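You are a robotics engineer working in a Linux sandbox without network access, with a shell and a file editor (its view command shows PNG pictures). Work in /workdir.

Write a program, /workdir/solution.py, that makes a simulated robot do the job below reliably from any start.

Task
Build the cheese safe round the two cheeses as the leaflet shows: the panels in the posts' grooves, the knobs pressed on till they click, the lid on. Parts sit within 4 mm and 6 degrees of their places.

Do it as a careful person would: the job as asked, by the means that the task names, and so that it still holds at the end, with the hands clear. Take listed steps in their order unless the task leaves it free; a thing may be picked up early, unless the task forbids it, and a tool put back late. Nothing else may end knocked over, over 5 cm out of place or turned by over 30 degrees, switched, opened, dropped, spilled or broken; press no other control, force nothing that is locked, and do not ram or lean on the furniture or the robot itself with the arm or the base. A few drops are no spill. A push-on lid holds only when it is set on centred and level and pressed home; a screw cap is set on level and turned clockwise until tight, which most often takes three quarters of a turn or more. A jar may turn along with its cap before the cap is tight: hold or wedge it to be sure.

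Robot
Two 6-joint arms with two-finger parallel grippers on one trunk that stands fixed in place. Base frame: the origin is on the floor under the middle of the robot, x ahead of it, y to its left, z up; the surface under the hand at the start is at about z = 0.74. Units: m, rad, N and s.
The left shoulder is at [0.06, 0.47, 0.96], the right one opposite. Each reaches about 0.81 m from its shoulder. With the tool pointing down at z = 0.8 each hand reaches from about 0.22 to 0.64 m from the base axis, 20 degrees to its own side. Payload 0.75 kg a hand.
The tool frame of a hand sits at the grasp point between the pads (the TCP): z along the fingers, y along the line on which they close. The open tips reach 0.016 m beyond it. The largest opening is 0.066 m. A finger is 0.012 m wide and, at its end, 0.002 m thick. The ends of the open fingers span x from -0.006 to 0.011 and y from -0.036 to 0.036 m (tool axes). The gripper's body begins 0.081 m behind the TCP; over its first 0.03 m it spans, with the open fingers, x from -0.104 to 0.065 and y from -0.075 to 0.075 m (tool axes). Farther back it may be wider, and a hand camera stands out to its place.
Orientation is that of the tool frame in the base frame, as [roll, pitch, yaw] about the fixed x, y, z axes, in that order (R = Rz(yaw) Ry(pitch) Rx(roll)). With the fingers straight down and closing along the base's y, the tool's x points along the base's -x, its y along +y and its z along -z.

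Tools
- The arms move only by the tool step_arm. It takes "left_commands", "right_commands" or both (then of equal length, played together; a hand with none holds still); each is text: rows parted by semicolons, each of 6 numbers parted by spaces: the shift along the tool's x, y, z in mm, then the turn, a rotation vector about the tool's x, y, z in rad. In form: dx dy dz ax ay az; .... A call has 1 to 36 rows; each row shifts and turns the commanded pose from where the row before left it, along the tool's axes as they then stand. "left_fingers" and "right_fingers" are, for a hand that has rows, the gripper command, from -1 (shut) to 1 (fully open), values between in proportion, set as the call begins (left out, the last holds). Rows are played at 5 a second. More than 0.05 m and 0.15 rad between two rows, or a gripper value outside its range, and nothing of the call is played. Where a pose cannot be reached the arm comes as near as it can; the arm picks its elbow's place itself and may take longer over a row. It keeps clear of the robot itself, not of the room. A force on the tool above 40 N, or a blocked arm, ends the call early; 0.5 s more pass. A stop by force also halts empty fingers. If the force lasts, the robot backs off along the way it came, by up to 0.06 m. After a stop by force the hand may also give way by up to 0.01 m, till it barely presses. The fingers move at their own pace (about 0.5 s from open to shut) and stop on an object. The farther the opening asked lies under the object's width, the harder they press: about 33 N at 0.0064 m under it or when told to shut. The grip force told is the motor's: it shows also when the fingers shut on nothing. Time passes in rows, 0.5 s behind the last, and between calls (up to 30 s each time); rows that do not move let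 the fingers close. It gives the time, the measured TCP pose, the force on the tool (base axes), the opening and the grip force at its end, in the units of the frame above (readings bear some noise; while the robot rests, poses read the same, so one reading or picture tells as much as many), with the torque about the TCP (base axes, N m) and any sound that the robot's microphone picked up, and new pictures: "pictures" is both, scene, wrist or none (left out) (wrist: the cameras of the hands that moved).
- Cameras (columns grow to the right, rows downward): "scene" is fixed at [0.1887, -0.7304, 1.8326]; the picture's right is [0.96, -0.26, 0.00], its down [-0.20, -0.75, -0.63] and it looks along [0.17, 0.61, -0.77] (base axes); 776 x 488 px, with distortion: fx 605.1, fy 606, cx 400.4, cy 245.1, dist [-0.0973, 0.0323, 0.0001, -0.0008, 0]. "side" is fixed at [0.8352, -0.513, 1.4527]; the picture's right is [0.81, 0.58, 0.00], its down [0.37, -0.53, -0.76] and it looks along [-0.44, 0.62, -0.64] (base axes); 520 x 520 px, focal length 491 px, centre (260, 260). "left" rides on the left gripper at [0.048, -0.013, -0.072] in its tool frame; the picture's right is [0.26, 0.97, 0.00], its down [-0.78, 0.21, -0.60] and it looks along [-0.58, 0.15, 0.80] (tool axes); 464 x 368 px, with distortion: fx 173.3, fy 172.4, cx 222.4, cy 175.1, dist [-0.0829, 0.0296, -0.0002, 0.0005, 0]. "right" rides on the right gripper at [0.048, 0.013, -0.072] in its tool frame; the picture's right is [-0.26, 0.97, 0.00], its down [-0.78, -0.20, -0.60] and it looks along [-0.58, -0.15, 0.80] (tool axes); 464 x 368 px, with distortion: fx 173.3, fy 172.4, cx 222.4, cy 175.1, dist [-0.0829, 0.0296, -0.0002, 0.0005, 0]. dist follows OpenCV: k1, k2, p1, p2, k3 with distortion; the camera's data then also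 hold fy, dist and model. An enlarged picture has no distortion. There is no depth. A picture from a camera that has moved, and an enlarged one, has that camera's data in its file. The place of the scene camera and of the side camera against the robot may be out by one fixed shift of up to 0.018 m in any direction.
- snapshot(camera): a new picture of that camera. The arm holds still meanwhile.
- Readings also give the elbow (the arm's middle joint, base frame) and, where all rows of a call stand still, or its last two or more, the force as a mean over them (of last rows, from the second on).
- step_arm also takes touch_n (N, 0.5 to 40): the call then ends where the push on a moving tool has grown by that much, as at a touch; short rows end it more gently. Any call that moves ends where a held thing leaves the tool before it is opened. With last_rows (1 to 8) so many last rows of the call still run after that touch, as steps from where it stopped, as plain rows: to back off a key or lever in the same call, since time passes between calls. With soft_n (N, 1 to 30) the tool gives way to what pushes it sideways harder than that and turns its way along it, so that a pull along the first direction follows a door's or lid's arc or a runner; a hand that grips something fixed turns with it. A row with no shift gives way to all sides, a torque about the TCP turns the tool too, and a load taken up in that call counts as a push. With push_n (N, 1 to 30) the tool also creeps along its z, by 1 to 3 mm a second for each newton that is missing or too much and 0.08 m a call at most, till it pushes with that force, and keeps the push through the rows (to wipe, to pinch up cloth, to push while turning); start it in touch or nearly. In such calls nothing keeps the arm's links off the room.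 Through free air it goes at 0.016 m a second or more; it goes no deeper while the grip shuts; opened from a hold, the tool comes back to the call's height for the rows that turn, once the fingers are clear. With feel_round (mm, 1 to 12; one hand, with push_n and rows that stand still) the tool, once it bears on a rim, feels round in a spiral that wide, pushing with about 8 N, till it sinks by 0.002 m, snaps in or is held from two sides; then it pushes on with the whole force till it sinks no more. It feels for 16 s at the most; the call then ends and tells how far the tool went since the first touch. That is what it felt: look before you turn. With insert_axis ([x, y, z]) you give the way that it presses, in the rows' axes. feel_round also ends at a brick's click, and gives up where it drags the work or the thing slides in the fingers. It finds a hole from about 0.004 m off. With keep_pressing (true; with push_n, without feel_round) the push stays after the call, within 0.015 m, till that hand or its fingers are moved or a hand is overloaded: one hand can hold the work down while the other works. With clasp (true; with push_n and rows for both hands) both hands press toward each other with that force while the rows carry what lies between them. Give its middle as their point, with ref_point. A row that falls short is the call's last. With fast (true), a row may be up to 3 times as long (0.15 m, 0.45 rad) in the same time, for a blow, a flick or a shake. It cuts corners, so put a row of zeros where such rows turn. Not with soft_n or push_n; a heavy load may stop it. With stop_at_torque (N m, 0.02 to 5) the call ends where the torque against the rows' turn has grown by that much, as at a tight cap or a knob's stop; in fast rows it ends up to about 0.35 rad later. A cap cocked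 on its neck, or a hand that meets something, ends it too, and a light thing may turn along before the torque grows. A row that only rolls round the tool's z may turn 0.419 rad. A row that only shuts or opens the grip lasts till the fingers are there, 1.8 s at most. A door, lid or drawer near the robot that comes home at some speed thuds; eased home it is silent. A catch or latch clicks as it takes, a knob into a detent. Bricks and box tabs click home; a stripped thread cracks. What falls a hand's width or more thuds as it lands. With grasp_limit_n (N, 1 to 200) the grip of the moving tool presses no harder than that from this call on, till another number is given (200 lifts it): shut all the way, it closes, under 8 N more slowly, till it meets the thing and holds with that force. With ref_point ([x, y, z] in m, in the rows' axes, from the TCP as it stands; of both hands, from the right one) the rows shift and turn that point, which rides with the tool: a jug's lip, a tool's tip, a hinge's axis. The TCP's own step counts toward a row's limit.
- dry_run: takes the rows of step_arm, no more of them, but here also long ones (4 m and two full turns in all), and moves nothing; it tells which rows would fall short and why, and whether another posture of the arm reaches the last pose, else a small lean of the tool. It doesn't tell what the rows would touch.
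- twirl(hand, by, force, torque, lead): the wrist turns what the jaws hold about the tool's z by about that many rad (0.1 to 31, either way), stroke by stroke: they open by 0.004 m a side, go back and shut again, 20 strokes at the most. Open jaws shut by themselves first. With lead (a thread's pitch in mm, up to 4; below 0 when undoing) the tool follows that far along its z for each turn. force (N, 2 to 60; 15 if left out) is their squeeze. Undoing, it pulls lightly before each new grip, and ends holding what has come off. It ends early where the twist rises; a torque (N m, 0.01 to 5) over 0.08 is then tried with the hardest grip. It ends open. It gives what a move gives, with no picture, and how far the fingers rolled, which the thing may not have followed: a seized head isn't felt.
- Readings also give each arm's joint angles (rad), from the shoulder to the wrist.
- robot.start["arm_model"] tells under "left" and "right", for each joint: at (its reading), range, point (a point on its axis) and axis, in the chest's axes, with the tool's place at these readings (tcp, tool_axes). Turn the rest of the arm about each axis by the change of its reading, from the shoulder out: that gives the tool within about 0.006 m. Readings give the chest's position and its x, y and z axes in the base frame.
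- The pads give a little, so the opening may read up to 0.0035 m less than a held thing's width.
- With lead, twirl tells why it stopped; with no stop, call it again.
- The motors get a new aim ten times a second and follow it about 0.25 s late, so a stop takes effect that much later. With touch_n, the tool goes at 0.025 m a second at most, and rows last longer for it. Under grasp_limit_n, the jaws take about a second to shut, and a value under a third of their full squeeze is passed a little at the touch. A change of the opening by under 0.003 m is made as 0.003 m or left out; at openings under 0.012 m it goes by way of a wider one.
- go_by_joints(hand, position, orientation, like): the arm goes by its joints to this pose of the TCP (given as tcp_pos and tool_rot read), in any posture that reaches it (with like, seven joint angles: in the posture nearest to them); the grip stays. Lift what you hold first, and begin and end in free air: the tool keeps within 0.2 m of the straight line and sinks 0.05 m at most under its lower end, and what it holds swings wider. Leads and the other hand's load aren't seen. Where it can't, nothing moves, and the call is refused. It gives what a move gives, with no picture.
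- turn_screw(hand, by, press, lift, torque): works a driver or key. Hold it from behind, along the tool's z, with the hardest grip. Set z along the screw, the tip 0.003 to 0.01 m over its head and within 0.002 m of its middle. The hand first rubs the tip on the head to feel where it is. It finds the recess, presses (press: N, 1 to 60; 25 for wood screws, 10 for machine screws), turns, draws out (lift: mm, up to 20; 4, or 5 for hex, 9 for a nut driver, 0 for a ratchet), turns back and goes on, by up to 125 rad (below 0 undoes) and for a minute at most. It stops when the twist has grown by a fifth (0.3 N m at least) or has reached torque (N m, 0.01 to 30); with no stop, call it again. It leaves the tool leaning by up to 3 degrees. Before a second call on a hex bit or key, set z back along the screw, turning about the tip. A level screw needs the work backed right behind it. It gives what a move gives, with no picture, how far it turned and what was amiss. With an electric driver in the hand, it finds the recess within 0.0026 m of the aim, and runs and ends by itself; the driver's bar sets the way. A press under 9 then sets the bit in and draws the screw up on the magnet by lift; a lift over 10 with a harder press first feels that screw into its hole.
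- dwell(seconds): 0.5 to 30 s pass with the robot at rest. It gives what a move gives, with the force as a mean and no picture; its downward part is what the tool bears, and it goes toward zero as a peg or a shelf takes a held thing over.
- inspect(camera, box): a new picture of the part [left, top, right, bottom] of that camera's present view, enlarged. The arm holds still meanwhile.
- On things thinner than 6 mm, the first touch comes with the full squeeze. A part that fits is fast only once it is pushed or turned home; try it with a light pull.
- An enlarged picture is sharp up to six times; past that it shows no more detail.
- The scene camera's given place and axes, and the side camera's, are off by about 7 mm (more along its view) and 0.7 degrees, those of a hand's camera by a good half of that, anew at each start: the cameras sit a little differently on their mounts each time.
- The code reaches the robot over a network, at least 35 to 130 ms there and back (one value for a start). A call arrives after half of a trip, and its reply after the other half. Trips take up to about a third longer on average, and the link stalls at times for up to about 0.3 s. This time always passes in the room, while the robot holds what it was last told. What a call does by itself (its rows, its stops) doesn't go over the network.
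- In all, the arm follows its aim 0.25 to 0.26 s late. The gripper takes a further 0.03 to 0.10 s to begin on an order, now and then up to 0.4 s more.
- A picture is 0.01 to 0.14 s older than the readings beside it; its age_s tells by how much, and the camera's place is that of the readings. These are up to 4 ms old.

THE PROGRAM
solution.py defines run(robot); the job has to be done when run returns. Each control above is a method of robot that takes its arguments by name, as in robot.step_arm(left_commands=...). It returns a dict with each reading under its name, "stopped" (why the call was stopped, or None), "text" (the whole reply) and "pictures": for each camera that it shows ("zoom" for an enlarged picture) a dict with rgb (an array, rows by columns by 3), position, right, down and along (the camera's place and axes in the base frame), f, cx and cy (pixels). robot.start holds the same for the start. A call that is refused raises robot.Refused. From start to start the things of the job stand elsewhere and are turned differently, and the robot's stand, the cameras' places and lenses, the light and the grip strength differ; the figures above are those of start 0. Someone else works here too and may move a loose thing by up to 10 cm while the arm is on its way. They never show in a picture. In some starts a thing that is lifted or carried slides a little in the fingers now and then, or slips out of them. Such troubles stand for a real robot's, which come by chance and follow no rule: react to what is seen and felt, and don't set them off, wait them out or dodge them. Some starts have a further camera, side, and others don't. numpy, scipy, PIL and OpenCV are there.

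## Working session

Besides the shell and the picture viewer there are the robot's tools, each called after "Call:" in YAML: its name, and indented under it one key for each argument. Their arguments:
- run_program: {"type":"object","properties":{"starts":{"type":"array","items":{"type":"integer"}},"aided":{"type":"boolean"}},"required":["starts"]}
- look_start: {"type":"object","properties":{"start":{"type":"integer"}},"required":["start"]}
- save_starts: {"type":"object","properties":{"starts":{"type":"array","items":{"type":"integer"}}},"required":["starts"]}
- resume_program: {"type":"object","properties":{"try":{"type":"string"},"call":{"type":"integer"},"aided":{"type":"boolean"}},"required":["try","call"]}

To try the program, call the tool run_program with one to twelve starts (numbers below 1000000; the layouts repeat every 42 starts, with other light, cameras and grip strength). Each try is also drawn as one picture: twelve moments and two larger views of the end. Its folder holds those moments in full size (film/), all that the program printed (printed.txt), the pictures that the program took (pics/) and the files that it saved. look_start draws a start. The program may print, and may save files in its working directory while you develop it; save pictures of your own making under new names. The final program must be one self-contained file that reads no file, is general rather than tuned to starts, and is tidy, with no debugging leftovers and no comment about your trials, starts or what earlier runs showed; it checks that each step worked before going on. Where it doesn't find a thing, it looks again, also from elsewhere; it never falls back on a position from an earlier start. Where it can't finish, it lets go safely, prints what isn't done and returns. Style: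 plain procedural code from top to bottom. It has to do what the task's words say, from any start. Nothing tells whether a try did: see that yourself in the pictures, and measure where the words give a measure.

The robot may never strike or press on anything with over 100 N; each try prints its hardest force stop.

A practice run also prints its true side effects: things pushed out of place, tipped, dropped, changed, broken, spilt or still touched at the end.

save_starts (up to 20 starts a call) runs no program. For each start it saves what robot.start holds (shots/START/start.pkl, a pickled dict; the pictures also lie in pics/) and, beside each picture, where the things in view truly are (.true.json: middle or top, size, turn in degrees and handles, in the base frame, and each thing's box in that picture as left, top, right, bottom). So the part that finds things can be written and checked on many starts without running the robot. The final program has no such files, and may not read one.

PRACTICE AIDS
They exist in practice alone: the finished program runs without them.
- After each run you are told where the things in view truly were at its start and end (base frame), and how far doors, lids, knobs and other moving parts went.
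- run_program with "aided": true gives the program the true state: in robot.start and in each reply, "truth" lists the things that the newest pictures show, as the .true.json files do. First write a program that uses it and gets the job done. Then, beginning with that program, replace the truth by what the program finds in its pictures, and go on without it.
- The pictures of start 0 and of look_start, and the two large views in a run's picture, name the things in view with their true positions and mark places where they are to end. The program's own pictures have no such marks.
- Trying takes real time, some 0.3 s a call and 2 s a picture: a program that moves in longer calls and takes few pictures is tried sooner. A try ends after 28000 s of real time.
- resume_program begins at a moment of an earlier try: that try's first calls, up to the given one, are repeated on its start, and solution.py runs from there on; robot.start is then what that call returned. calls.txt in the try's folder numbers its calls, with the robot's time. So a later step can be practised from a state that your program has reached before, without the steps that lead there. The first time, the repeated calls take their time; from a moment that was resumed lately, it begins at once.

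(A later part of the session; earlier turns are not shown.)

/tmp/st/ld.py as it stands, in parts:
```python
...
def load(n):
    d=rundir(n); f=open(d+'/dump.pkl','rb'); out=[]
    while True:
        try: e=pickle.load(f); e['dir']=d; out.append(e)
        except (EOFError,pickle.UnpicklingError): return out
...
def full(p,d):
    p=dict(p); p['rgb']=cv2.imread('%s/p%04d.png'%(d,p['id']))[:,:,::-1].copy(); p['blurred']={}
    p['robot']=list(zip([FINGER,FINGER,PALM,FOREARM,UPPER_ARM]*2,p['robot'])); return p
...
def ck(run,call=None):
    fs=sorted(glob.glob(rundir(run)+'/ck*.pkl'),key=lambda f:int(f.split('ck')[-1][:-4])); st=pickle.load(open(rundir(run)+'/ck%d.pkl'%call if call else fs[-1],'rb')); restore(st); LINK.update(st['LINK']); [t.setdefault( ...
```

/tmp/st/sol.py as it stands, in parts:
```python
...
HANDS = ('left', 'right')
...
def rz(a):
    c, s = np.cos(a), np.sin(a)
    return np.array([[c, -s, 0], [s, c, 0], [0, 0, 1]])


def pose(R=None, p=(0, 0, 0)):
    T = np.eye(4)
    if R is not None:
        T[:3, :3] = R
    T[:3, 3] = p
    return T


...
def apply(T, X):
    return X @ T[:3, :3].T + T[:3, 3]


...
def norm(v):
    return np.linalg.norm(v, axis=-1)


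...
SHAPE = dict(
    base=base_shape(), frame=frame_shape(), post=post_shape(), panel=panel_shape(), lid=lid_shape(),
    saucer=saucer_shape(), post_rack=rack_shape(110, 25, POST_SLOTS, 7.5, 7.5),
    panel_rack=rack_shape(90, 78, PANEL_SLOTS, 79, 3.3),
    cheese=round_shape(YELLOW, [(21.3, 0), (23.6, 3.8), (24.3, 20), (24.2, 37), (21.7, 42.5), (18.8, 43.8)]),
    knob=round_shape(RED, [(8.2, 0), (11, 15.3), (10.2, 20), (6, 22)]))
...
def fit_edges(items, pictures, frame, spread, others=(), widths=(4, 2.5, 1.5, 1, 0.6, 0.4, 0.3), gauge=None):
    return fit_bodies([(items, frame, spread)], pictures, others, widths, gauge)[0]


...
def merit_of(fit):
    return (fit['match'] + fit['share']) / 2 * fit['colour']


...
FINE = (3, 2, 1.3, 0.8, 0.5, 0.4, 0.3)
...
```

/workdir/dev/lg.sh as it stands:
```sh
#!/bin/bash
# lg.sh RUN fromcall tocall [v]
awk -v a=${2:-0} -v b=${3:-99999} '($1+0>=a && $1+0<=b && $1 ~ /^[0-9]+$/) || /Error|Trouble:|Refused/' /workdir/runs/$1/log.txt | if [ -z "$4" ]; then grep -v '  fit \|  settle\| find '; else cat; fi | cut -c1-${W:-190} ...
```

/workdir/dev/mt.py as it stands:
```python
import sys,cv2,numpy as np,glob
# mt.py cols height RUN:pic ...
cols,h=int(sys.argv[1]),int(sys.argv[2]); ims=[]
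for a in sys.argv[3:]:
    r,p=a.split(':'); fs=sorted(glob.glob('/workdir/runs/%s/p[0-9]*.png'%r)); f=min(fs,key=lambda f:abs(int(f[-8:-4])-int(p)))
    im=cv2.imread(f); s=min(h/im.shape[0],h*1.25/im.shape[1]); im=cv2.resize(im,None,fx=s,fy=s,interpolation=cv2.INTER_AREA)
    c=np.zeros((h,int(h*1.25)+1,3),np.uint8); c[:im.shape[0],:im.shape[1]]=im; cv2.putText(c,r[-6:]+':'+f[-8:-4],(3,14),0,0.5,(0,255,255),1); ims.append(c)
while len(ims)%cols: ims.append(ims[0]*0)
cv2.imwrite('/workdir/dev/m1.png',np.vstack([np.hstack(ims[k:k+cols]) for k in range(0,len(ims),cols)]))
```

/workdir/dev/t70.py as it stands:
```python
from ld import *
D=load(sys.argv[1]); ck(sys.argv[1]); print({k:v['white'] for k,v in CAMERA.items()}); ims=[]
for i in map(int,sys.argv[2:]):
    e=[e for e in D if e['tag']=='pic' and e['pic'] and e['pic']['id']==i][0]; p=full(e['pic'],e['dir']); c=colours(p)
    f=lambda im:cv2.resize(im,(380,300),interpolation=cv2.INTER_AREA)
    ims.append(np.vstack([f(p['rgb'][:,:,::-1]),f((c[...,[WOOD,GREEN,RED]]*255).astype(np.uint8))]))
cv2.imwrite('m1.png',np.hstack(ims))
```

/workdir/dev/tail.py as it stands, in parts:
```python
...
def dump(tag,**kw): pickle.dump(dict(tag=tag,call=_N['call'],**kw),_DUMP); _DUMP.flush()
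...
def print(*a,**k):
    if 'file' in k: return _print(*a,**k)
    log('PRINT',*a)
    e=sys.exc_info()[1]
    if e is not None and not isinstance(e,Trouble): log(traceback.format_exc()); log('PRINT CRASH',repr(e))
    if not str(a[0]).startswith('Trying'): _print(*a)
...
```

```bash
cd /workdir && cat dev/src/85_recover.py dev/src/90_job.py dev/src/95_run.py
```

```text
# ---------------------------------------------------------------- finding what has fallen

def middle_of(thing):
    corners = SHAPE[thing['kind']]['corners']
    return apply(thing['pose'], (corners.min(0) + corners.max(0)) / 2)


def evidence(picture, tint, known):
    """Per pixel: 1 where the colour shows though no known thing has it, about 0 where one has or an arm stands, else -1."""
    view, size = inv(picture['pose']), picture['rgb'].shape[:2]
    alike = np.zeros(size, np.uint8)
    hulls = [(apply(view @ t['pose'], hull), TINT[t['kind']]) for t in known for hull in SHAPE[t['kind']]['hulls']]
    for corners, colour in sorted(hulls, key=lambda hull: (hull[0] @ view[:3, 2]).max()):
        outline = pixels(picture['lens'], corners)
        if np.abs(outline).max() < 5000:
            same = colour == tint or {colour, tint} == {WOOD, YELLOW}
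            cv2.fillConvexPoly(alike, cv2.convexHull(np.round(outline).astype(np.int32)), int(same))
    margin = int(4 * MM * picture['lens']['f'][0] / (picture['pose'][2, 3] - TABLE)) + 1
    alike = cv2.dilate(alike, np.ones((2 * margin + 1,) * 2, np.uint8))
    arms = np.kron(~free_of_robot(picture), np.ones((8, 8), bool))[:size[0], :size[1]]
    return np.maximum(colours(picture)[..., tint] * np.where(alike, 1.15, 2) - 1, np.where(arms, -0.15, -1))


def fresh_edges(picture, tint, known):
    """Per direction (8 of them) and pixel: how near an edge of the colour runs that no known thing accounts for."""
    across, down = (cv2.Sobel(blurred(picture, 0), -1, *order) for order in ((1, 0), (0, 1)))
    doubled = ((across + 1j * down) ** 2).sum(2)
    reach = 2 * MM * picture['lens']['f'][0] / (picture['pose'][2, 3] - TABLE) + 0.5
    disc = cv2.getStructuringElement(cv2.MORPH_ELLIPSE, (2 * int(reach + 0.5) + 1,) * 2)
    strength = np.interp(np.abs(doubled) ** 0.5, (1.5, 3.5), (0, 1)) * cv2.dilate(colours(picture)[..., tint], np.ones((5, 5), np.uint8))
    strength *= np.kron(free_of_robot(picture), np.ones((8, 8)))[:doubled.shape[0], :doubled.shape[1]]
    _, uv, normal, _ = edge_samples(shapes_of(known), picture, [], 20000)
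    layers = []
    for turn in np.exp(-2j * np.pi * np.arange(8) / 8):
        u, v = uv[((normal @ (1, 1j)) ** 2 * turn).real > 0.6].round().astype(int).T
        old = np.zeros(doubled.shape, np.uint8)
        old[v, u] = 1
        layer = strength * np.interp(np.abs(np.angle(doubled * turn)), (0.4, 0.7), (1, 0)) * (cv2.dilate(old, disc, iterations=2) == 0)
        layers.append(cv2.GaussianBlur(cv2.dilate(layer.astype(np.float32), disc), (0, 0), reach))
    return np.array(layers)


def lattice(low, high, count):
    """About so many points, or fewer if 4 mm apart, that fill a box evenly, and their spacing."""
    step = max(4 * MM, (np.prod(np.subtract(high, low)) / count) ** (1 / 3))
    return np.stack(np.meshgrid(*[np.arange(a, b, step) for a, b in zip(low, high)], indexing='ij'), -1), step


def support_for(thing, views, low, high):
    """A function that tells how well the views bear out that points between two corners of space belong to the thing.

    It may also be told which way the thing's edges run there.
    """
    known, (cells, step) = all_but([thing]), lattice(low, high, 4e4)
    scene, flat, size, tint = solids(shapes_of(known)), cells.reshape(-1, 3), cells.shape[:3], TINT[thing['kind']]
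    taken = (distances(flat, scene) < -2 * MM).reshape(size)
    maps = [(view, evidence(view, tint, known), fresh_edges(view, tint, known) * (thing['kind'] not in ROUND),
             np.concatenate([hidden(part, view['pose'][:3, 3], scene) for part in np.array_split(flat, 20)]).reshape(size))
            for view in views]

    def support(points, ways=None):
        cell = tuple(np.clip(np.round((points - low) / step), 0, np.subtract(size, 1)).astype(int).T)
        total = 0
        for view, colour, edges, shade in maps:
            uv = pixels(view['lens'], apply(inv(view['pose']), points))
            within = inside(view['lens'], uv, 0)
            u, v = np.round(uv * within[:, None]).astype(int).T
            if ways is None:
                edge = edges[:, v, u].max(0)
            else:
                along = pixels(view['lens'], apply(inv(view['pose']), points + MM * ways)) - uv
                edge = edges[np.round(np.arctan2(along[:, 0], -along[:, 1]) * 8 / np.pi).astype(int) % 8, v, u]
            total += within * np.where(shade[cell], np.clip(colour[v, u], -0.15, 0.15), colour[v, u] + 1.5 * edge)
        return np.where(taken[cell] | (points[:, 2] < TABLE - 4 * MM), -1, total / len(views))
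    return support


def likely_poses(thing, views, low, high, count):
    """Poses, in any attitude, in which a thing between two corners of space fits its colour and edges best in all views."""
    shape, random, support = SHAPE[thing['kind']], np.random.default_rng(len(views)), support_for(thing, views, low, high)
    grid = lattice(low, high, 2e5)[0].reshape(-1, 3)
    grid = grid[np.argsort(-support(grid))[:3000]]
    weight = np.exp(6 * support(grid))
    edges = shape['edges'][shape['tint'] == TINT[thing['kind']]]
    length = norm(edges[:, 1] - edges[:, 0])
    edges, middle = edges[random.choice(len(edges), 70, p=length / length.sum())], middle_of(new_thing(thing['kind'], np.eye(4)))
    skin = edges[:, 0] + random.random((70, 1)) * (edges[:, 1] - edges[:, 0]) - MM * unit(edges[:, 2] + edges[:, 3]) - middle
    R, ways = Rotation.random(1500, random).as_matrix(), unit(edges[:, 1] - edges[:, 0])
    p = grid[random.choice(len(grid), len(R), p=weight / weight.sum())] - np.einsum('nij,nj->ni', R, random.choice(skin, len(R)))
    score, radius = np.full(len(R), -np.inf), norm(skin).max()
    for spread in radius * np.geomspace(0.45, 0.015, 140):
        trial_R = Rotation.from_rotvec(random.normal(0, spread / radius, p.shape)).as_matrix() @ R
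        trial_p = p + random.normal(0, spread / 2, p.shape)
        turned = [(part @ trial_R.transpose(0, 2, 1) + offset).reshape(-1, 3) for part, offset in ((skin, trial_p[:, None]), (ways, 0))]
        value = support(*turned).reshape(len(p), -1).mean(1)
        better = value > score
        R[better], p[better], score[better] = trial_R[better], trial_p[better], value[better]
        keep = np.argsort(-score)[:max(120, int(0.98 * len(p)))]
        R, p, score = R[keep], p[keep], score[keep]
    found = []
    for T in (pose(turn, place) @ shift(*-middle) for turn, place in zip(R, p)):
        if len(found) < count and all(displacement(new_thing(thing['kind'], T), other) > 0.25 * radius for other in found):
            found.append(T)
    return found


def nearer_hand(point):
    return min(HANDS, key=lambda hand: norm((point - SHOULDER[hand])[:2]) + (ARM[hand]['held'] is not None))


def look_at(hand, point, height, turn=0.0):
    """Brings a hand's camera above a point, to the shoulder's side of it but for the turn.  Tells whether it could."""
    park(OTHER[hand])
    toward = unit((SHOULDER[hand] - point) * (1, 1, 0))
    for rise, back in itertools.product((0, 0.05, 0.1, 0.16), (0, 0.06, 0.14)):
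        eye = point + rz(turn) @ toward * 0.45 * height + back * toward + (0, 0, height + rise)
        q = joints_for(hand, gaze(eye, point, hand, 0.0))
        if q is not None and room_at(hand, q, hand_points(OPENING), obstacles(hand)) > 0.025:
            travel(hand, tool_at(hand, q), None if ARM[hand]['held'] else OPENING)
            rest(hand)
            return True
    return False


def views_round(point, height, points=None):
    """Pictures of a place from the fixed cameras and from three sides with the nearer hand, enlarged round any points."""
    hand, views = nearer_hand(point), []
    for turn in (0, 1.4, -1.4):
        if look_at(hand, point, height, turn):
            views += [take_picture(name, points) for name in [hand] + fixed_cameras() * (turn == 0)]
    return hand, [view for view in views if view]


def make_out(thing, point):
    """Looks closely at a place and fits the thing there, however it lies.  Tells whether it is there."""
    size = np.ptp(SHAPE[thing['kind']]['corners'], axis=0).max()
    low, high = np.maximum(point - 0.7 * size - 0.015, (0, -1, TABLE)), point + 0.7 * size + 0.015
    hand, views = views_round(point, 0.13 + 0.6 * size, block(low, high))
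    middle = shift(*middle_of(new_thing(thing['kind'], np.eye(4))))
    starts = likely_poses(thing, views, low, high, 10)
    starts += [T @ middle @ pose(ry(np.pi)) @ inv(middle) for T in starts]
    starts = [T for T in starts if T[2, 2] > dict(frame=0, panel=0, cheese=-0.6).get(thing['kind'], -2)]
    starts += [T for T in free_seats(thing['kind']) + slots_of(thing) + [thing['pose']] if norm(T[:3, 3] - point) < size]
    fits, others = [], shapes_of(all_but([thing]))

    def best_of(starts, slack, widths):
        for T in starts:
            fit = fit_edges([(SHAPE[thing['kind']], T)], views, T @ middle, [slack] * 3 + [1.6 * slack / size] * 3, others, widths, hand)
            fit['pose'] = fit['motion'] @ T
            if convincing(fit) and gap_between([new_thing(thing['kind'], fit['pose'])], others + [ROOM['table']]) > -6 * MM:
                fits.append(fit)
        most = max([fit['count'] for fit in fits], default=0)
        return max(fits, key=lambda fit: merit_of(fit) * min(1, 1.5 * fit['count'] / most))['pose'] if fits else None

    T = best_of(starts, 5 * MM, (5, 4) + FINE[:5])
    if T is not None and thing['kind'] == 'post':
        T = best_of([T @ turn for turn in turns(4)[1:]], 3 * MM, FINE[:5])
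        T = best_of([T @ flip @ shift(z=z) for flip in (np.eye(4), middle @ pose(rz(np.pi / 2) @ rx(np.pi)) @ inv(middle))
                     for z in np.arange(-42, 43, 7) * MM], 3 * MM, FINE[:5])
    if T is not None:
        thing['pose'] = T
    return T is not None


def find_again(thing):
    """Searches for a thing that has fallen or is not where it was: first nearby, then on the whole table."""
    group, before, last = group_of(thing), thing['pose'], middle_of(thing)
    for jitter in (None, 0.0, 0.05, -0.04):
        views = views_round(last, 0.3)[1] if jitter is None else look_round(jitter)
        area = around(last, 0.2) if jitter is None else WHOLE_TABLE
        if thing['kind'] not in SEATS:
            thing['lost'] = not find_group(group, views, area, all_but(group))
        else:
            places = []
            for T in likely_poses(thing, views, (*area[:2], TABLE), (*area[2:], TABLE + 0.2), 12):
                place = middle_of(new_thing(thing['kind'], T))
                places += [place] * all(norm(place - other) > 0.04 for other in places)
            thing['lost'] = not any(make_out(thing, place) for place in places[:2] + [last] * (jitter is None))
        if not thing['lost']:
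            break
    else:
        raise Trouble('the %s is not found' % thing['kind'])
    if any(displacement(thing, T) < 8 * MM for T in slots_of(thing)):
        thing['on'] = thing['home'][0]
    elif displacement(thing, before) > 8 * MM:
        thing['on'] = None
    thing['askew'] = not thing['on'] and (lean_of(thing['pose']) > 0.06 or abs(thing['pose'][2, 3] - TABLE) > 6 * MM)
    shape, T = ROOM['leaflet']
    ROOM['leaflet'] = shape, T @ shift(x=thing['askew'] * np.clip(apply(inv(T), corners_of([thing]))[:, 0].max() + 5 * MM, 0, 0.08))
    if thing['kind'] == 'post':
        turn_to_grooves(thing, close_ups(list(CAMERA), [thing]))
# ---------------------------------------------------------------- the job

def inspect_posts():
    """Finds which way the grooves of the posts in the rack face."""
    for post in loose('post'):
        if not post['turned']:
            park('right')
            top = apply(post['pose'], np.array([0, 0, 0.116]))
            travel('left', gaze(top + unit((SHOULDER['left'] - top) * (1, 1, 0)) * 0.02 + (0, 0, 0.17), top, 'left', 0.0))
            rest('left')
            group = group_of(root_thing(post))
            locate(group, 'left', close_ups(['left'], group))
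            pictures = close_ups(['left'], [post])
            set_pose(post, fit_freely(post, pictures, 'left', post['pose'], [2 * MM] * 3 + [0.02, 0.02, 0.08])['pose'])
            post['turned'] = turn_to_grooves(post, pictures) > 3


def lasting(thing, site):
    """What stands round a thing once the safe is up at the site."""
    return shapes_of([t for t in all_but([thing]) if t['on'] is None and t['kind'] not in ('base', 'frame', 'cheese', 'saucer')]) + [(WHOLE_SAFE, site)]


def shut_in(thing, site):
    return thing['kind'] == 'knob' and taking_cost(thing, lasting(thing, site)) > 2.5


def passing_places():
    """The room that has to stay free for passing the cheeses from the right hand to the left."""
    among = shapes_of([t for t in THINGS if t['kind'] not in ROUND + ('base', 'frame')])
    among += shapes_of([t for t in loose('knob') if plan_carry('left', t, among=among)[0] > 2.5])
    spots = [plan_set_down('right', t, among=among)[2] for t in loose('cheese') if plan_carry('left', t, among=among)[0] > 2.5]
    return [(PASSING_PLACE, spot) for spot in spots if spot is not None]


def move_aside(thing, keep_off, site):
    """Stands a thing where it is out of the way and can be taken again."""
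    later = lasting(thing, site) if thing['kind'] == 'knob' else None
    for hand in HANDS:
        _, grasp, spot = plan_set_down(hand, thing, keep_off=keep_off, later=later)
        if grasp is not None:
            pick(hand, thing, grasp)
            return set_down(hand, spot)
    raise Trouble('the %s cannot be moved aside' % thing['kind'])


def move_base(keep_off):
    """Slides the base towards the left arm, after moving the frame and whatever else is in the way."""
    base, frame = THINGS[0], loose('frame')[0]
    cost, way, spot = plan_site(base, frame, keep_off, 0.009)
    if cost > 7:
        cost, way, spot = min((cost - 1, way, spot), plan_site(base, frame, keep_off, 0.002, (-0.3, 0.3)), key=lambda plan: plan[0])
    if not way:
        raise Trouble('there is no site for the base')
    small, keep_off = [t for kind in ROUND for t in loose(kind)], keep_off + swept(way, 0.004) + [(SHAPE['frame'], spot)]
    if spot is not frame['pose']:
        for thing in [t for t in small if gap_between([t], keep_off[-1:]) < 0.012]:
            move_aside(thing, keep_off, way[-1])
        grasp = plan_carry('left', frame, [spot], LIFT)[1]
        if grasp is None:
            raise Trouble('the frame cannot be moved aside')
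        pick('left', frame, grasp)
        set_down('left', spot)
    for thing in small:
        if (brushes(outline_of([thing]), way) or shut_in(thing, way[-1])) and taking_cost(thing) < 3:
            move_aside(thing, keep_off, way[-1])
    for site in way[1:]:
        slide('left', base, plan_slide(base, site), site)


def draw_rack_away(kind):
    """Draws a rack a little way off from a part that it shuts in.  Where that is no help, the part counts as cramped."""
    _, rack, site, room, blocking = min((plan_rack_shift(t) for t in loose(kind)), key=lambda plan: plan[0])
    if rack is None:
        for thing in loose(kind):
            thing['cramped'] = True
        raise Trouble('no way to bring a %s into place' % kind)
    for thing in blocking:
        move_aside(thing, room + passing_places(), THINGS[0]['pose'])
    rack.setdefault('own place', resting_pose(rack))
    slide(*plan_rack_slide(rack, site)[1:], site)


def draw_racks_back(kind):
    """Brings racks that were drawn away back to their own places, once they shut in no part there."""
    for rack in [t for t in THINGS if 'own place' in t and displacement(t, t['own place']) > 0.025]:
        group, site = group_of(rack), rack['own place']
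        moved = [dict(t, pose=site @ inv(rack['pose']) @ t['pose']) for t in group]
        free = all(taking_cost(t, shapes_of(all_but(group + [t]) + moved)) < 4 for t in loose(kind) if not t['on'])
        if free and gap_between(moved, shapes_of(all_but(group))) > 5 * MM:
            cost, *how = plan_rack_slide(rack, site)
            if cost < np.inf:
                slide(*how, site)


def make_room(kind):
    """Moves the base where the seats for the saucers, or after them those for all other parts, are out of reach."""
    base = THINGS[0]
    draw_racks_back(kind)
    if kind == 'saucer' and any(taking_cost(dict(loose(kind)[0], pose=T, on=base), hands=['left']) > 2.5 for T in free_seats(kind)):
        move_base(passing_places())
    if kind in ('cheese', 'post', 'panel') and (LINK['site'] is None or displacement(base, LINK['site']) > 0.03):
        keep_off = passing_places()
        for _ in range(2):
            if reach_cost(base['pose']) > 4 or base['pose'][1, 3] < LINK['middle'] + 0.12:
                move_base(keep_off)
        for knob in loose('knob'):
            if (shut_in(knob, base['pose']) or gap_between([knob], keep_off) < 0) and taking_cost(knob) < np.inf:
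                move_aside(knob, keep_off, base['pose'])
        LINK['site'] = base['pose']


def fetch(kind):
    """Gets a part into a hand that can set it into a free seat, if need be by way of the other hand.  Gives the hand."""
    seats = free_seats(kind)
    if kind == 'post':
        inspect_posts()
    (cost, grasp), hand, thing = cheapest((plan_carry(hand, t, seats), hand, t) for hand in HANDS for t in loose(kind))
    if kind == 'panel' and cost > 1.5:
        (other, first, second, meeting), panel = cheapest((plan_panel_feed(t, seats), t) for t in loose(kind))
        if other + 0.7 < cost:
            pick('right', panel, first)
            hand_over('right', panel, second, meeting)
            return 'left'
    elif kind != 'post' and cost > 2.5:
        (other, first, spot), giver, part = cheapest((plan_set_down(giver, t, seats), giver, t) for t in loose(kind) for giver in HANDS)
        if other + 1 < cost:
            pick(giver, part, first)
            set_down(giver, spot)
            hand, thing = 'left', part
            cost, grasp = plan_carry(hand, thing, seats)
    if grasp is None:
        draw_rack_away(kind)
        return fetch(kind)
    pick(hand, thing, grasp)
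    return hand


def put_in(hand):
    """Sets the held part into its place in the safe and checks it."""
    thing = ARM[hand]['held']
    LINK['heard'] = ''
    seat = set_into(hand, THINGS[0], free_seats(thing['kind']), size_of(thing, 'rise'), size_of(thing, 'entry'))
    thing['clicked'] = clicked()
    check_seat(hand, thing, seat)


def silent_knobs():
    return [t for t in THINGS if t['kind'] == 'knob' and t['seated'] and not t['clicked']]


def press_on(knob):
    """Presses a knob that sits on its peg, and checks it."""
    knob['presses'] += 1
    seat = inv(THINGS[0]['pose']) @ knob['pose']
    (cost, T, tip), hand = cheapest((plan_press(hand, knob), hand) for hand in HANDS)
    if cost == np.inf:
        raise Trouble('a knob cannot be reached for pressing')
    park(OTHER[hand])
    LINK['heard'] = ''
    try:
        press_home(hand, knob, T, tip)
    finally:
        knob['clicked'] = clicked()
    check_seat(hand, knob, seat)


def recover(kind, again):
    """Sorts things out after a step has failed.

    If again is true, a held part is kept if it can go straight in, and one that sits in its place is only checked.
    """
    for hand in HANDS:
        if ARM[hand]['held']:
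            draw_clear(hand)
    take_stock(list(CAMERA))
    for _ in range(16):
        hand, lost, askew = loaded_hand(), [t for t in THINGS if t['lost']], [t for t in THINGS if t['askew']]
        placed = [t for t in loose(kind) if again and seat_under(t) is not None]
        if hand:
            thing = ARM[hand]['held']
            in_order = again and thing['kind'] == kind and not lost + askew and (kind != 'post' or thing['turned'])
            if in_order and best_goal(hand, free_seats(kind), size_of(thing, 'rise'))[0] < np.inf:
                return
            put_away(hand)
        elif lost:
            find_again(lost[0])
        elif placed:
            hand = nearer_hand(middle_of(placed[0]))
            look_at(hand, middle_of(placed[0]), 0.15)
            check_seat(hand, placed[0], seat_under(placed[0]))
        elif askew:
            pick_up_fallen(askew[0])
        else:
            return
    raise Trouble('things do not get sorted out')


def knobs_to_press():
    return [knob for knob in silent_knobs() if knob['presses'] < 4]


def next_kind():
    """The kind of part whose turn it is by the leaflet, or None when all is done."""
    return next((kind for kind in SEATS if loose(kind) or kind == 'knob' and knobs_to_press()), None)


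def build():
    """Brings the parts into their places one by one, sorting things out and trying again where a step fails."""
    failures = 0
    while next_kind():
        try:
            if failures:
                recover(next_kind(), failures < 3)
            if loaded_hand():
                put_in(loaded_hand())
            elif knobs_to_press():
                press_on(knobs_to_press()[0])
            elif next_kind():
                make_room(next_kind())
                put_in(fetch(next_kind()))
            failures = 0
        except Exception as trouble:
            failures += 1
            if failures > 8:
                raise
            print('Trying again: %s.' % trouble)


def get_ready():
    """Calibrates the arms and finds the parts, starting afresh where that fails."""
    for attempt in (1, 2, 3):
        try:
            return survey(*calibrate(attempt))
        except Exception as trouble:
            THINGS.clear()
            if attempt == 3:
                raise
            print('Trying again: %s.' % trouble)


def stand_clear(hand):
    """Puts down whatever the hand still holds, as gently as it can, and takes the arm out of the way."""
    if ARM[hand]['held']:
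        try:
            put_away(hand)
        except Exception:
            thing = ARM[hand]['held']
            if thing:
                glide(hand, shift(z=TABLE - corners_of([thing])[:, 2].min()) @ tool_at(hand), 0.004, touch_n=12)
                let_go(hand, size_of(thing, 'opening'))
    park(hand)


def left_to_do():
    undone = []
    for kind, seats in SEATS.items():
        missing = len(seats) - sum(t['kind'] == kind and t['seated'] for t in THINGS)
        undone += ['%d of %d %ss not in place' % (missing, len(seats), kind)] * (missing > 0)
    silent = len(silent_knobs())
    return undone + ['%d knobs have not clicked' % silent] * (silent > 0)


def run(robot):
    try:
        set_up(robot)
        get_ready()
        build()
    except Exception as trouble:
        print('Giving up: %s.' % trouble)
    for hand in HANDS:
        try:
            stand_clear(hand)
        except Exception as trouble:
            print('The %s arm could not stand clear: %s.' % (hand, trouble))
    undone = left_to_do()
    print('Not done: %s.' % '; '.join(undone) if undone else 'The cheese safe is built.')
```

```bash
cd /workdir && W=150 bash dev/lg.sh 033_start232 385 403 v; echo ...; W=150 bash dev/lg.sh 033_start232 950 959 v; echo ...;  W=150 bash dev/lg.sh 033_start232 1195 1203 v; echo ...; W=150 bash dev/lg.sh 033_start232 1385 1394 v; grep "no sight" runs/033_start232/log.txt
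```

```text
 386 666 closed 46.4 32.7
 389 669 fit cheese 1 [389] m0.87 s0.89 c0.79 n233 [ -0.3 0.3 1.3 -28.4 -39.7 -3.2]
 389 669 grip moved 3.1 w 46.4
 389 669 set_into left
 389 669 ===== set cpu 73 wall 658
 392 676 fit cheese 1 [392] m0.86 s0.89 c0.93 n203 [ 0.1 -0.1 0.2 13.4 -4.7 2.8]
 392 676 grip moved 0.8 w 46.4
 393 676 fit base 4 [392, 393] m0.58 s0.66 c0.70 n820 [ 0.1 -0.5 0.3 1.7 1. 1.1]
 393 676 fit cheese 1 [392, 393] m0.84 s0.86 c0.94 n334 [ 0.1 0. 0. -2.7 -8.9 -3.4]
 393 676 fit base 1 [392, 393] m0.57 s0.72 c0.60 n723 [-0.3 -0.4 0.4 0.5 0. -1.8]
 393 676 fit cheese 1 [392, 393] m0.84 s0.86 c0.94 n334 [ 0.1 -0. 0. -3.8 -9.7 -2.6]
 393 676 fit base 4 [392, 393] m0.60 s0.66 c0.69 n818 [ 0.1 -0.5 0.2 5.4 2.8 3.1]
 393 676 fit cheese 1 [392, 393] m0.84 s0.86 c0.94 n334 [ 0.1 -0. 0. -2.9 -9. -4.8]
 394 676 fit base 4 [394] m0.52 s0.48 c0.49 n606 [ -0.9 2.2 1. 0. 0.3 -26.5]
 394 676 find base 0.05 [496.1 313.9 741. ] 103.8
 394 676 PRINT Trying again: the base has moved.
 394 676 ===== recover cpu 74 wall 667
 397 678 fit base 4 [397] m0.54 s0.50 c0.51 n591 [ -0.8 -0.8 -0.1 0.2 0.3 -29. ]
 397 678 fit base 4 [396] m0.00 s0.00 c0.00 n0 [0. 0. 0. 0. 0. 0.]
 397 678 fit base 4 [396, 397] m0.53 s0.50 c0.51 n589 [ -0.9 1.2 0. 0.1 0.4 -35.8]
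 397 678 find base 0.00 [496.1 313.9 741. ] 103.8
 397 678 fit frame 1 [397] m0.00 s0.00 c0.00 n0 [0. 0. 0. 0. 0. 0.]
 397 678 fit frame 1 [396] m0.00 s0.00 c0.00 n0 [0. 0. 0. 0. 0. 0.]
 397 678 fit lid 1 [396] m0.68 s0.76 c0.83 n19 [-0.4 1.6 0.7 0. -0. 2.2]
 397 678 fit panel_rack 5 [396] m0.83 s0.85 c0.94 n165 [ 1.1 0.8 1. -0.5 -0.7 -3. ]
 397 678 fit post_rack 5 [397] m0.00 s0.00 c0.00 n0 [0. 0. 0. 0. 0. 0.]
 397 678 fit post_rack 5 [396] m0.00 s0.00 c0.00 n0 [0. 0. 0. 0. 0. 0.]
 397 678 fit knob 1 [397] m0.90 s0.91 c0.99 n24 [-0.4 2.6 0. -0. -0. -0. ]
 397 678 fit knob 1 [397] m0.00 s0.00 c0.00 n0 [0. 0. 0. 0. 0. 0.]
 397 678 fit knob 1 [396] m0.00 s0.00 c0.00 n0 [0. 0. 0. 0. 0. 0.]
 397 678 fit knob 1 [397] m0.00 s0.00 c0.00 n0 [0. 0. 0. 0. 0. 0.]
 397 678 fit knob 1 [396] m0.00 s0.00 c0.00 n0 [0. 0. 0. 0. 0. 0.]
 397 678 fit knob 1 [397] m0.00 s0.00 c0.00 n0 [0. 0. 0. 0. 0. 0.]
 397 678 fit knob 1 [396] m0.00 s0.00 c0.00 n0 [0. 0. 0. 0. 0. 0.]
 397 678 set_into left
 397 678 ===== set cpu 75 wall 670
 400 682 fit cheese 1 [400] m0.89 s0.90 c0.94 n195 [0. 0. 0.1 2.5 2. 5.5]
 400 682 grip moved 0.2 w 46.4
 401 682 fit base 4 [400, 401] m0.34 s0.35 c0.44 n810 [ 0.4 -0.3 1. 0.2 -0.1 -29.8]
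 401 682 fit cheese 1 [400, 401] m0.85 s0.88 c0.94 n314 [ 0.2 -0. 0. -16.4 -12.2 -1. ]
 401 682 fit base 1 [400, 401] m0.30 s0.31 c0.36 n851 [ 1.2 -1.5 -1.2 -0.1 -0.1 -44.5]
 401 682 fit cheese 1 [400, 401] m0.85 s0.88 c0.94 n314 [ 0.1 -0.1 0.1 -16.4 -11.4 -2.6]
 401 682 fit base 4 [400, 401] m0.35 s0.36 c0.46 n811 [ 1.1 -2.5 -2.8 0.5 0. -42.4]
 401 682 fit cheese 1 [400, 401] m0.85 s0.88 c0.94 n314 [ 0.1 -0. 0.1 -15.9 -10.8 -0.6]
 402 682 fit base 4 [402] m0.42 s0.42 c0.53 n561 [ 1.2 -2.2 -1.1 -0. 0.1 43.1]
 402 682 find base 0.00 [496.1 313.9 740. ] 103.8
 402 682 PRINT Trying again: the base is not where it was.
 402 682 ===== recover cpu 77 wall 676
...
 952 1413 fit frame 1 [952] m0.90 s0.90 c1.00 n202 [-1.7 -0.4 0.5 -1.7 7.3 0.9]
 952 1413 grip moved 2.2 w 29.3
 952 1413 set_into left
 952 1413 ===== set cpu 161 wall 1459
 956 1423 fit frame 1 [956] m0.90 s0.89 c1.00 n191 [-0.7 -0.2 -0.1 3.6 6.6 -1.4]
 956 1423 grip moved 1.8 w 29.3
 957 1423 fit base 9 [956, 957] m0.54 s0.53 c0.29 n871 [ 0.5 -0.7 -0.4 -0.1 -0. -1.5]
 957 1423 fit frame 1 [956, 957] m0.90 s0.89 c1.00 n355 [ 0.2 0.1 0. -5.4 -0.7 0.5]
 957 1423 fit base 1 [956, 957] m0.55 s0.57 c0.19 n371 [ 0.3 -0.5 0.9 -0.4 -0.3 -0.1]
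 957 1423 fit frame 1 [956, 957] m0.90 s0.89 c1.00 n352 [ 0.3 0.1 -0. -2.7 -0.5 0.4]
 957 1423 fit base 9 [956, 957] m0.53 s0.53 c0.29 n863 [ 0.4 -0.9 -0.3 2.4 2. -0.3]
 957 1423 fit frame 1 [956, 957] m0.90 s0.89 c1.00 n353 [ 0.1 0.1 -0. -3.5 -0.2 0.5]
 958 1423 find base 0.00 [484.2 301.6 740. ] 81.3
 958 1423 PRINT Trying again: the base is not where it was.
 958 1423 ===== recover cpu 164 wall 1473
...
1196 1730 fit knob 1 [1196] m0.85 s0.89 c0.72 n145 [ 0.1 0.7 -0.3 -2.9 -12. -4.7]
1196 1730 grip moved 0.9 w 20.7
1196 1730 set_into left
1196 1730 ===== set cpu 184 wall 1781
1200 1746 fit knob 1 [1200] m0.86 s0.89 c0.79 n134 [-0. 0. 0.1 -1.9 -9.9 -1.7]
1200 1746 grip moved 0.2 w 20.7
1201 1746 fit base 10 [1200, 1201] m0.65 s0.61 c0.46 n390 [ 0.2 -0.2 -0.5 1.2 -0.9 3. ]
1201 1746 fit knob 1 [1200, 1201] m0.81 s0.86 c0.75 n187 [ -0.3 0.1 0.6 -1.6 -11.2 1.1]
1201 1746 fit base 1 [1200, 1201] m0.51 s0.60 c0.25 n176 [-0.2 1.1 -0.5 -0.3 0.1 5.7]
1201 1746 fit knob 1 [1200, 1201] m0.81 s0.86 c0.75 n187 [ -0.3 0.1 0.6 -1.6 -11.3 1.1]
1201 1746 fit base 10 [1200, 1201] m0.67 s0.62 c0.46 n383 [ 0.6 0.1 -0.5 4.7 -4.3 4.9]
1201 1746 fit knob 1 [1200, 1201] m0.81 s0.86 c0.75 n188 [ -0.4 0.1 0.7 -2.2 -10. -1.3]
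1202 1746 find base 0.00 [484.5 301.7 740. ] 81.4
1202 1746 PRINT Trying again: the base is not where it was.
1202 1746 ===== recover cpu 187 wall 1799
...
1385 2109 fit lid 1 [1385] m0.80 s0.78 c0.97 n260 [ 0.7 -0.2 0.5 -1.1 -10.8 -0.9]
1385 2109 grip moved 1.7 w 21.5
1386 2109 fit base 10 [1385, 1386] m0.81 s0.78 c0.71 n154 [-0. 0.5 -1.6 1. -0.1 -0.7]
1386 2109 fit lid 1 [1385, 1386] m0.79 s0.77 c0.97 n528 [-0.1 -0. -0.1 -0.3 1.9 0.3]
1389 2114 settle [ 0.3 0.6 -1. -0.8 1.5 0.5]
1391 2115 fit lid 1 [1391] m0.77 s0.73 c0.99 n244 [ 0.1 0.1 -0.2 0.7 -3.1 0.3]
1391 2115 grip moved 0.6 w 21.5
1392 2115 fit base 10 [1391, 1392] m0.70 s0.68 c0.48 n214 [ 0.1 -0.1 -0.5 1.2 0.7 -1.9]
1392 2115 fit lid 1 [1391, 1392] m0.80 s0.76 c0.99 n483 [ 0.1 -0.1 0.1 -1.8 -1.6 -1.3]
1392 2115 fit base 1 [1391, 1392] m0.00 s0.00 c0.00 n0 [0. 0. 0. 0. 0. 0.]
1392 2115 fit lid 1 [1391, 1392] m0.80 s0.76 c0.99 n483 [ 0.1 -0.1 0.1 -2. -1.5 -1.3]
1392 2115 fit base 10 [1391, 1392] m0.71 s0.68 c0.47 n212 [ 0.1 0.1 -0.4 3.2 0.7 -1.8]
1392 2115 fit lid 1 [1391, 1392] m0.79 s0.75 c0.99 n484 [ 0.1 -0.2 0.1 -2.3 -1.3 -1.3]
1393 2115 find base 0.00 [484. 301.6 740. ] 81.3
1393 2115 PRINT Trying again: the base is not where it was.
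1393 2115 ===== recover cpu 254 wall 2129
   8   22 no sight left
 104  204 no sight scene
 106  204 no sight side
```

```bash
cd /workdir/dev && python t70.py 033_start232 393 957 1201 1392 104 106
```

```text
{'right': array([152., 142., 130.]), 'left': array([142., 133., 120.])}Traceback (most recent call last):
  File "/workdir/dev/t70.py", line 4, in <module>
    e=[e for e in D if e['tag']=='pic' and e['pic'] and e['pic']['id']==i][0]; p=full(e['pic'],e['dir']); c=colours(p)
                                                                                                            ~~~~~~~^^^
  File "/workdir/dev/sol.py", line 486, in colours
    rgb = (cv2.GaussianBlur(picture['rgb'].astype(np.float32), (0, 0), 0.7) + 2) / CAMERA[picture['name']]['white']
                                                                                   ~~~~~~^^^^^^^^^^^^^^^^^
KeyError: 'scene'
```

```bash
cd /workdir/dev && python t70.py 033_start232 393 957 1201 1392 && cp m1.png m2.png && cd .. && python dev/mt.py 4 400 033_start232:103 033_start232:104 033_start232:105 033_start232:106; W=150 bash dev/lg.sh 033_start232 102 106 v
```

```text
{'right': array([152., 142., 130.]), 'left': array([142., 133., 120.])}
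 103 204 fit base 1 [103] m0.37 s0.46 c0.52 n491 [ -2.6 -4.5 0.6 32.8 -4.2 -35.8]
 103 204 fit base 1 [103] m0.58 s0.63 c0.56 n423 [ 1.9 -1.4 11.6 0.9 -1.3 -14.8]
 104 204 fit base 1 [104] m0.60 s0.63 c0.71 n532 [-6.3 7.6 5.9 6.7 -3.3 4.6]
 104 204 fit base 1 [104] m0.21 s0.26 c0.52 n605 [ -1.4 -8.5 -2.3 33.4 -1. -17.2]
 104 204 fit base 1 [104] m0.59 s0.63 c0.71 n532 [ -4.2 6.1 17.3 7.4 -4.8 -10.4]
 104 204 fit base 1 [104] m0.60 s0.63 c0.71 n531 [-17.8 6.9 5.3 6. -3.6 4.3]
 104 204 fit base 1 [104] m0.60 s0.63 c0.71 n531 [-7.1 -3.2 6.8 8.1 -3.4 5. ]
 104 204 fit base 1 [104] m0.59 s0.63 c0.70 n533 [-6.8 8.4 -5.5 7.5 -3.1 4.9]
 104 204 fit base 1 [104] m0.59 s0.63 c0.70 n532 [ 5. 8.6 6.6 7.7 -3.3 4.8]
 104 204 fit base 1 [104] m0.59 s0.63 c0.71 n532 [-5.6 18.6 5.1 5.6 -3.3 4.1]
 104 204 fit base 1 [104] m0.59 s0.62 c0.71 n532 [-5.7 6.8 17.2 6. -4. 4.7]
 104 204 no sight scene
 105 204 fit base 1 [105] m0.50 s0.63 c0.31 n61 [ -7.4 -2.2 -4. -7.6 -16.3 -32.2]
 105 204 fit base 1 [105] m0.45 s0.57 c0.12 n35 [ 2.4 -0.6 5. -2.2 -9.4 -17.5]
 106 204 fit base 1 [106] m0.28 s0.38 c0.38 n327 [ -2.2 -4. 1.4 -16.6 -24.4 -14. ]
 106 204 fit base 1 [106] m0.28 s0.36 c0.36 n334 [ -7.2 -3.5 -1.8 1.6 2.6 -24.5]
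 106 204 fit base 1 [106] m0.38 s0.49 c0.39 n196 [ 2.6 2.6 0.6 65.6 -36.3 -38.4]
 106 204 fit base 1 [106] m0.29 s0.32 c0.31 n356 [ -4.5 -2.1 -3. 38.8 -25.6 -38.4]
 106 204 fit base 1 [106] m0.23 s0.33 c0.30 n371 [-0.6 -3. 2.2 -3.6 12. 0.3]
 106 204 fit base 1 [106] m0.38 s0.47 c0.54 n264 [-14. -12.7 0.3 3.9 -29.7 6.5]
 106 204 fit base 1 [106] m0.30 s0.38 c0.38 n327 [ 6.3 0.3 4.6 -13.7 -27.4 -11.4]
 106 204 fit base 1 [106] m0.46 s0.50 c0.53 n268 [ -7.8 -6.7 2.3 9.9 -92.8 12.1]
 106 204 fit base 1 [106] m0.29 s0.31 c0.31 n370 [ 3.5 1. 2.6 -26.9 4.3 67.9]
 106 204 no sight side
```

View /workdir/dev/m2.png

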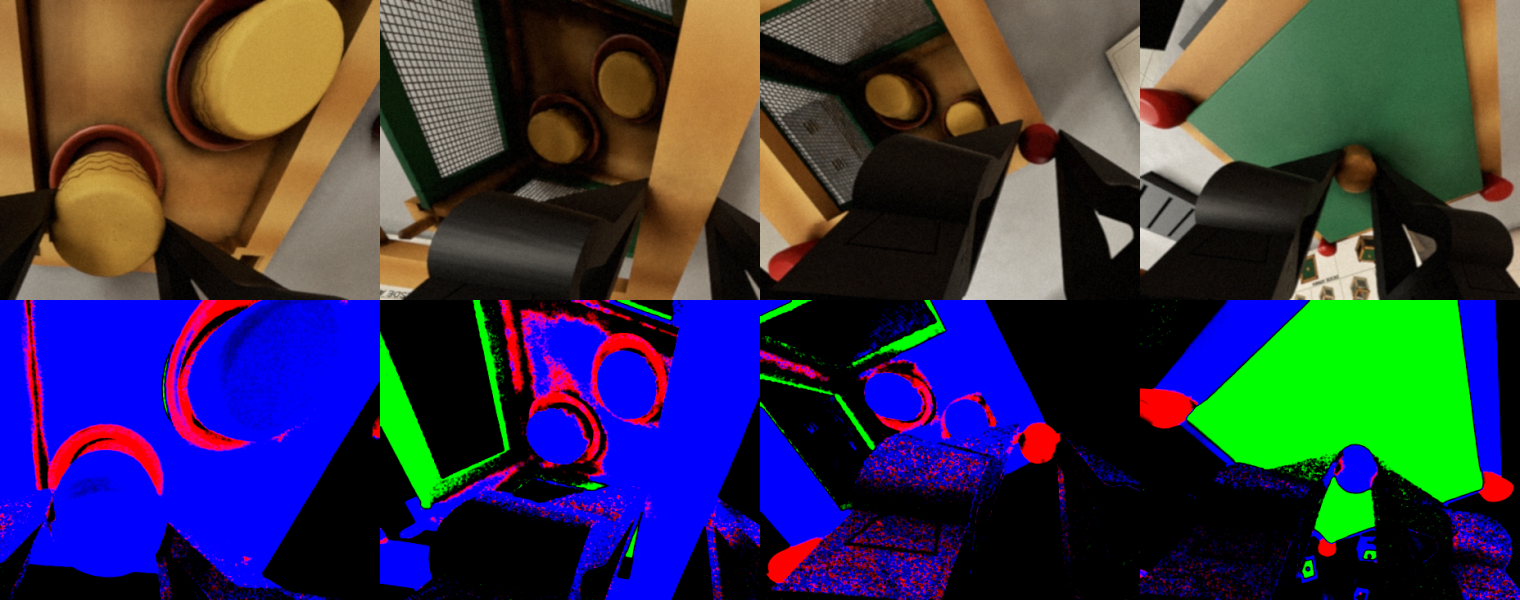

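View /workdir/dev/m1.png

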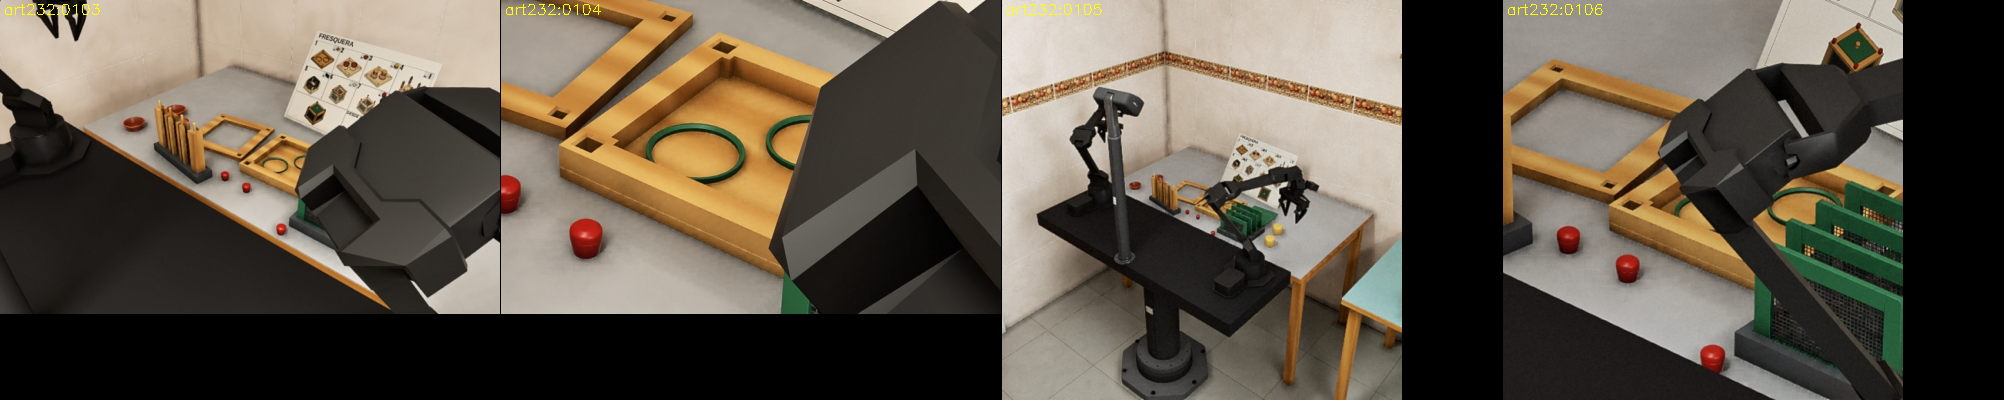

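```bash
cd /workdir/dev && cp -r src bak/src_033 && cat ed.py && cat > t71.py <<'EOF'
# scores of right and wrong fits of groups at close range
from ld import *
rnd=np.random.default_rng(0); out=[]
for run in sys.argv[2:]:
    D=load(run); ck(run); seen=set(); E=[]
    for e in D:
        if e['tag']=='fit' and e['gauge'] in HANDS and e['items'][0][0]=='base' and tuple(e['widths'])==FINE and e['call'] not in seen:
            seen.add(e['call']); E.append(e)
    E=[e for e in E if e['res']['share']>0.42]
    E=sorted(E,key=lambda e:merit_of(e['res']))
    E=E[:6]+E[6::10]
    for e in E:
        P=[full(p,e['dir']) for p in e['pics']]; ot=[(SHAPE[k],T) for k,T in e['others']]
        held=[x for x in D if x['tag']=='fit' and x['call']==e['call'] and x['items'][0][0]!='base' and len(x['pics'])==len(P)][:1]
        ot+=[(SHAPE[k],T) for x in held for k,T in x['items']]
        F=e['frame']; M=e['res']['motion']
        for d in (0,0.008,0.014,0.025,0.06):
            a=rnd.uniform(0,7); W=F@pose(rz(rnd.normal()*d*5),(d*np.cos(a),d*np.sin(a),0))@inv(F)@M
            r=fit_edges([(SHAPE[k],W@T) for k,T in e['items']],P,W@F,e['spread'],ot,FINE,e['gauge'])
            c=apply(e['items'][0][1],SHAPE['base']['corners'])
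            err=norm(apply(r['motion']@W,c)-apply(M,c)).max(); mv=norm(apply(r['motion']@W,c)-apply(W,c)).max()
            out.append((run,e['call'],len(e['items']),d,err,mv,r['match'],r['share'],r['colour'],r['count']))
pickle.dump(out,open(sys.argv[1],'wb'))
EOF
time python t71.py o71a.pkl $(cd ../runs; ls -d 033_*)
cat > t72.py <<'EOF'
import pickle,sys,numpy as np
o=pickle.load(open(sys.argv[1],'rb'))
f=lambda r:'%s %4d n%2d d%2.0f err%5.1f mv%4.1f m%.2f s%.2f c%.2f n%d'%(r[0],r[1],r[2],r[3]*1e3,r[4]*1e3,r[5]*1e3,*r[6:])
mer=lambda r:(r[6]+r[7])/2*r[8]
R=sorted([r for r in o if r[3]==0],key=mer); W=sorted([r for r in o if r[4]>0.005],key=lambda r:-(r[6]+r[7]))
print(len(R),len(W)); print('\n'.join(map(f,R[:14]))); print(); print('\n'.join(map(f,W[:16])))
EOF
python t72.py o71a.pkl
```

```text
def sub(p,*pairs):
    p='/workdir/dev/src/'+p; s=open(p).read()
    for a,b in zip(pairs[::2],pairs[1::2]):
        assert a in s,(p,a); s=s.replace(a,b)
    open(p,'w').write(s)
def cut(p,a,b,new):
    p='/workdir/dev/src/'+p; s=open(p).read(); i=s.index(a); j=s.index(b,i) if b else len(s); open(p,'w').write(s[:i]+new+s[j:])
124 368
033_start232  957 n 9 d 0 err  0.1 mv 0.1 m0.55 s0.54 c0.28 n867
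033_start232 1784 n10 d 0 err  0.2 mv 0.2 m0.59 s0.63 c0.29 n84
033_start232 1655 n10 d 0 err  1.0 mv 1.0 m0.60 s0.65 c0.29 n87
033_start232 1847 n10 d 0 err  0.7 mv 0.7 m0.60 s0.63 c0.29 n88
033_start232 1523 n10 d 0 err  3.3 mv 3.3 m0.58 s0.64 c0.31 n93
033_start232 1718 n10 d 0 err  0.2 mv 0.2 m0.63 s0.69 c0.31 n95
033_start232 1457 n10 d 0 err  0.2 mv 0.2 m0.60 s0.66 c0.32 n91
033_start231 1436 n 9 d 0 err  0.2 mv 0.2 m0.62 s0.66 c0.51 n1464
033_start231 1430 n 9 d 0 err  0.3 mv 0.3 m0.67 s0.69 c0.55 n1661
033_start220  988 n 9 d 0 err  0.4 mv 0.4 m0.70 s0.68 c0.57 n1318
033_start230 1288 n 9 d 0 err  0.5 mv 0.5 m0.69 s0.70 c0.58 n1429
033_start229 1540 n 9 d 0 err  0.5 mv 0.5 m0.70 s0.68 c0.58 n1349
033_start220  983 n 9 d 0 err  0.6 mv 0.6 m0.72 s0.69 c0.58 n1471
033_start229  774 n 4 d 0 err  0.8 mv 0.8 m0.63 s0.70 c0.62 n2122

033_start233 1373 n10 d 8 err  6.9 mv 4.0 m0.74 s0.75 c0.74 n937
033_start232 1847 n10 d14 err 18.7 mv 5.5 m0.69 s0.70 c0.03 n67
033_start232 1523 n10 d14 err 15.4 mv13.3 m0.67 s0.68 c0.00 n90
033_start232 1457 n10 d 8 err 15.6 mv11.4 m0.62 s0.69 c0.00 n66
033_start220 1313 n10 d14 err  9.6 mv12.3 m0.58 s0.65 c0.68 n425
033_start232 1718 n10 d25 err 28.7 mv18.9 m0.47 s0.73 c0.00 n40
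033_start235 1364 n10 d14 err  8.3 mv 9.7 m0.59 s0.58 c0.66 n1266
033_start228  890 n 6 d 8 err  5.4 mv 6.5 m0.56 s0.59 c0.66 n2113
033_start235 1374 n10 d14 err  6.1 mv11.1 m0.53 s0.62 c0.61 n1401
033_start235 1389 n10 d14 err  6.4 mv12.2 m0.52 s0.63 c0.64 n1268
033_start235 1192 n 9 d14 err 13.9 mv 9.0 m0.55 s0.56 c0.47 n1692
033_start233 1047 n 9 d 8 err  6.0 mv10.6 m0.53 s0.56 c0.57 n1376
033_start234 1051 n 9 d14 err 13.7 mv 8.4 m0.54 s0.53 c0.51 n1945
033_start235 1208 n10 d14 err  8.9 mv 5.4 m0.47 s0.60 c0.58 n2017
033_start233 1373 n10 d14 err 14.6 mv 5.1 m0.50 s0.56 c0.65 n986
033_start235 1184 n 9 d 8 err 11.9 mv 7.1 m0.53 s0.54 c0.48 n1732
real	4m51.325s
user	5m43.654s
sys	0m0.830s
```

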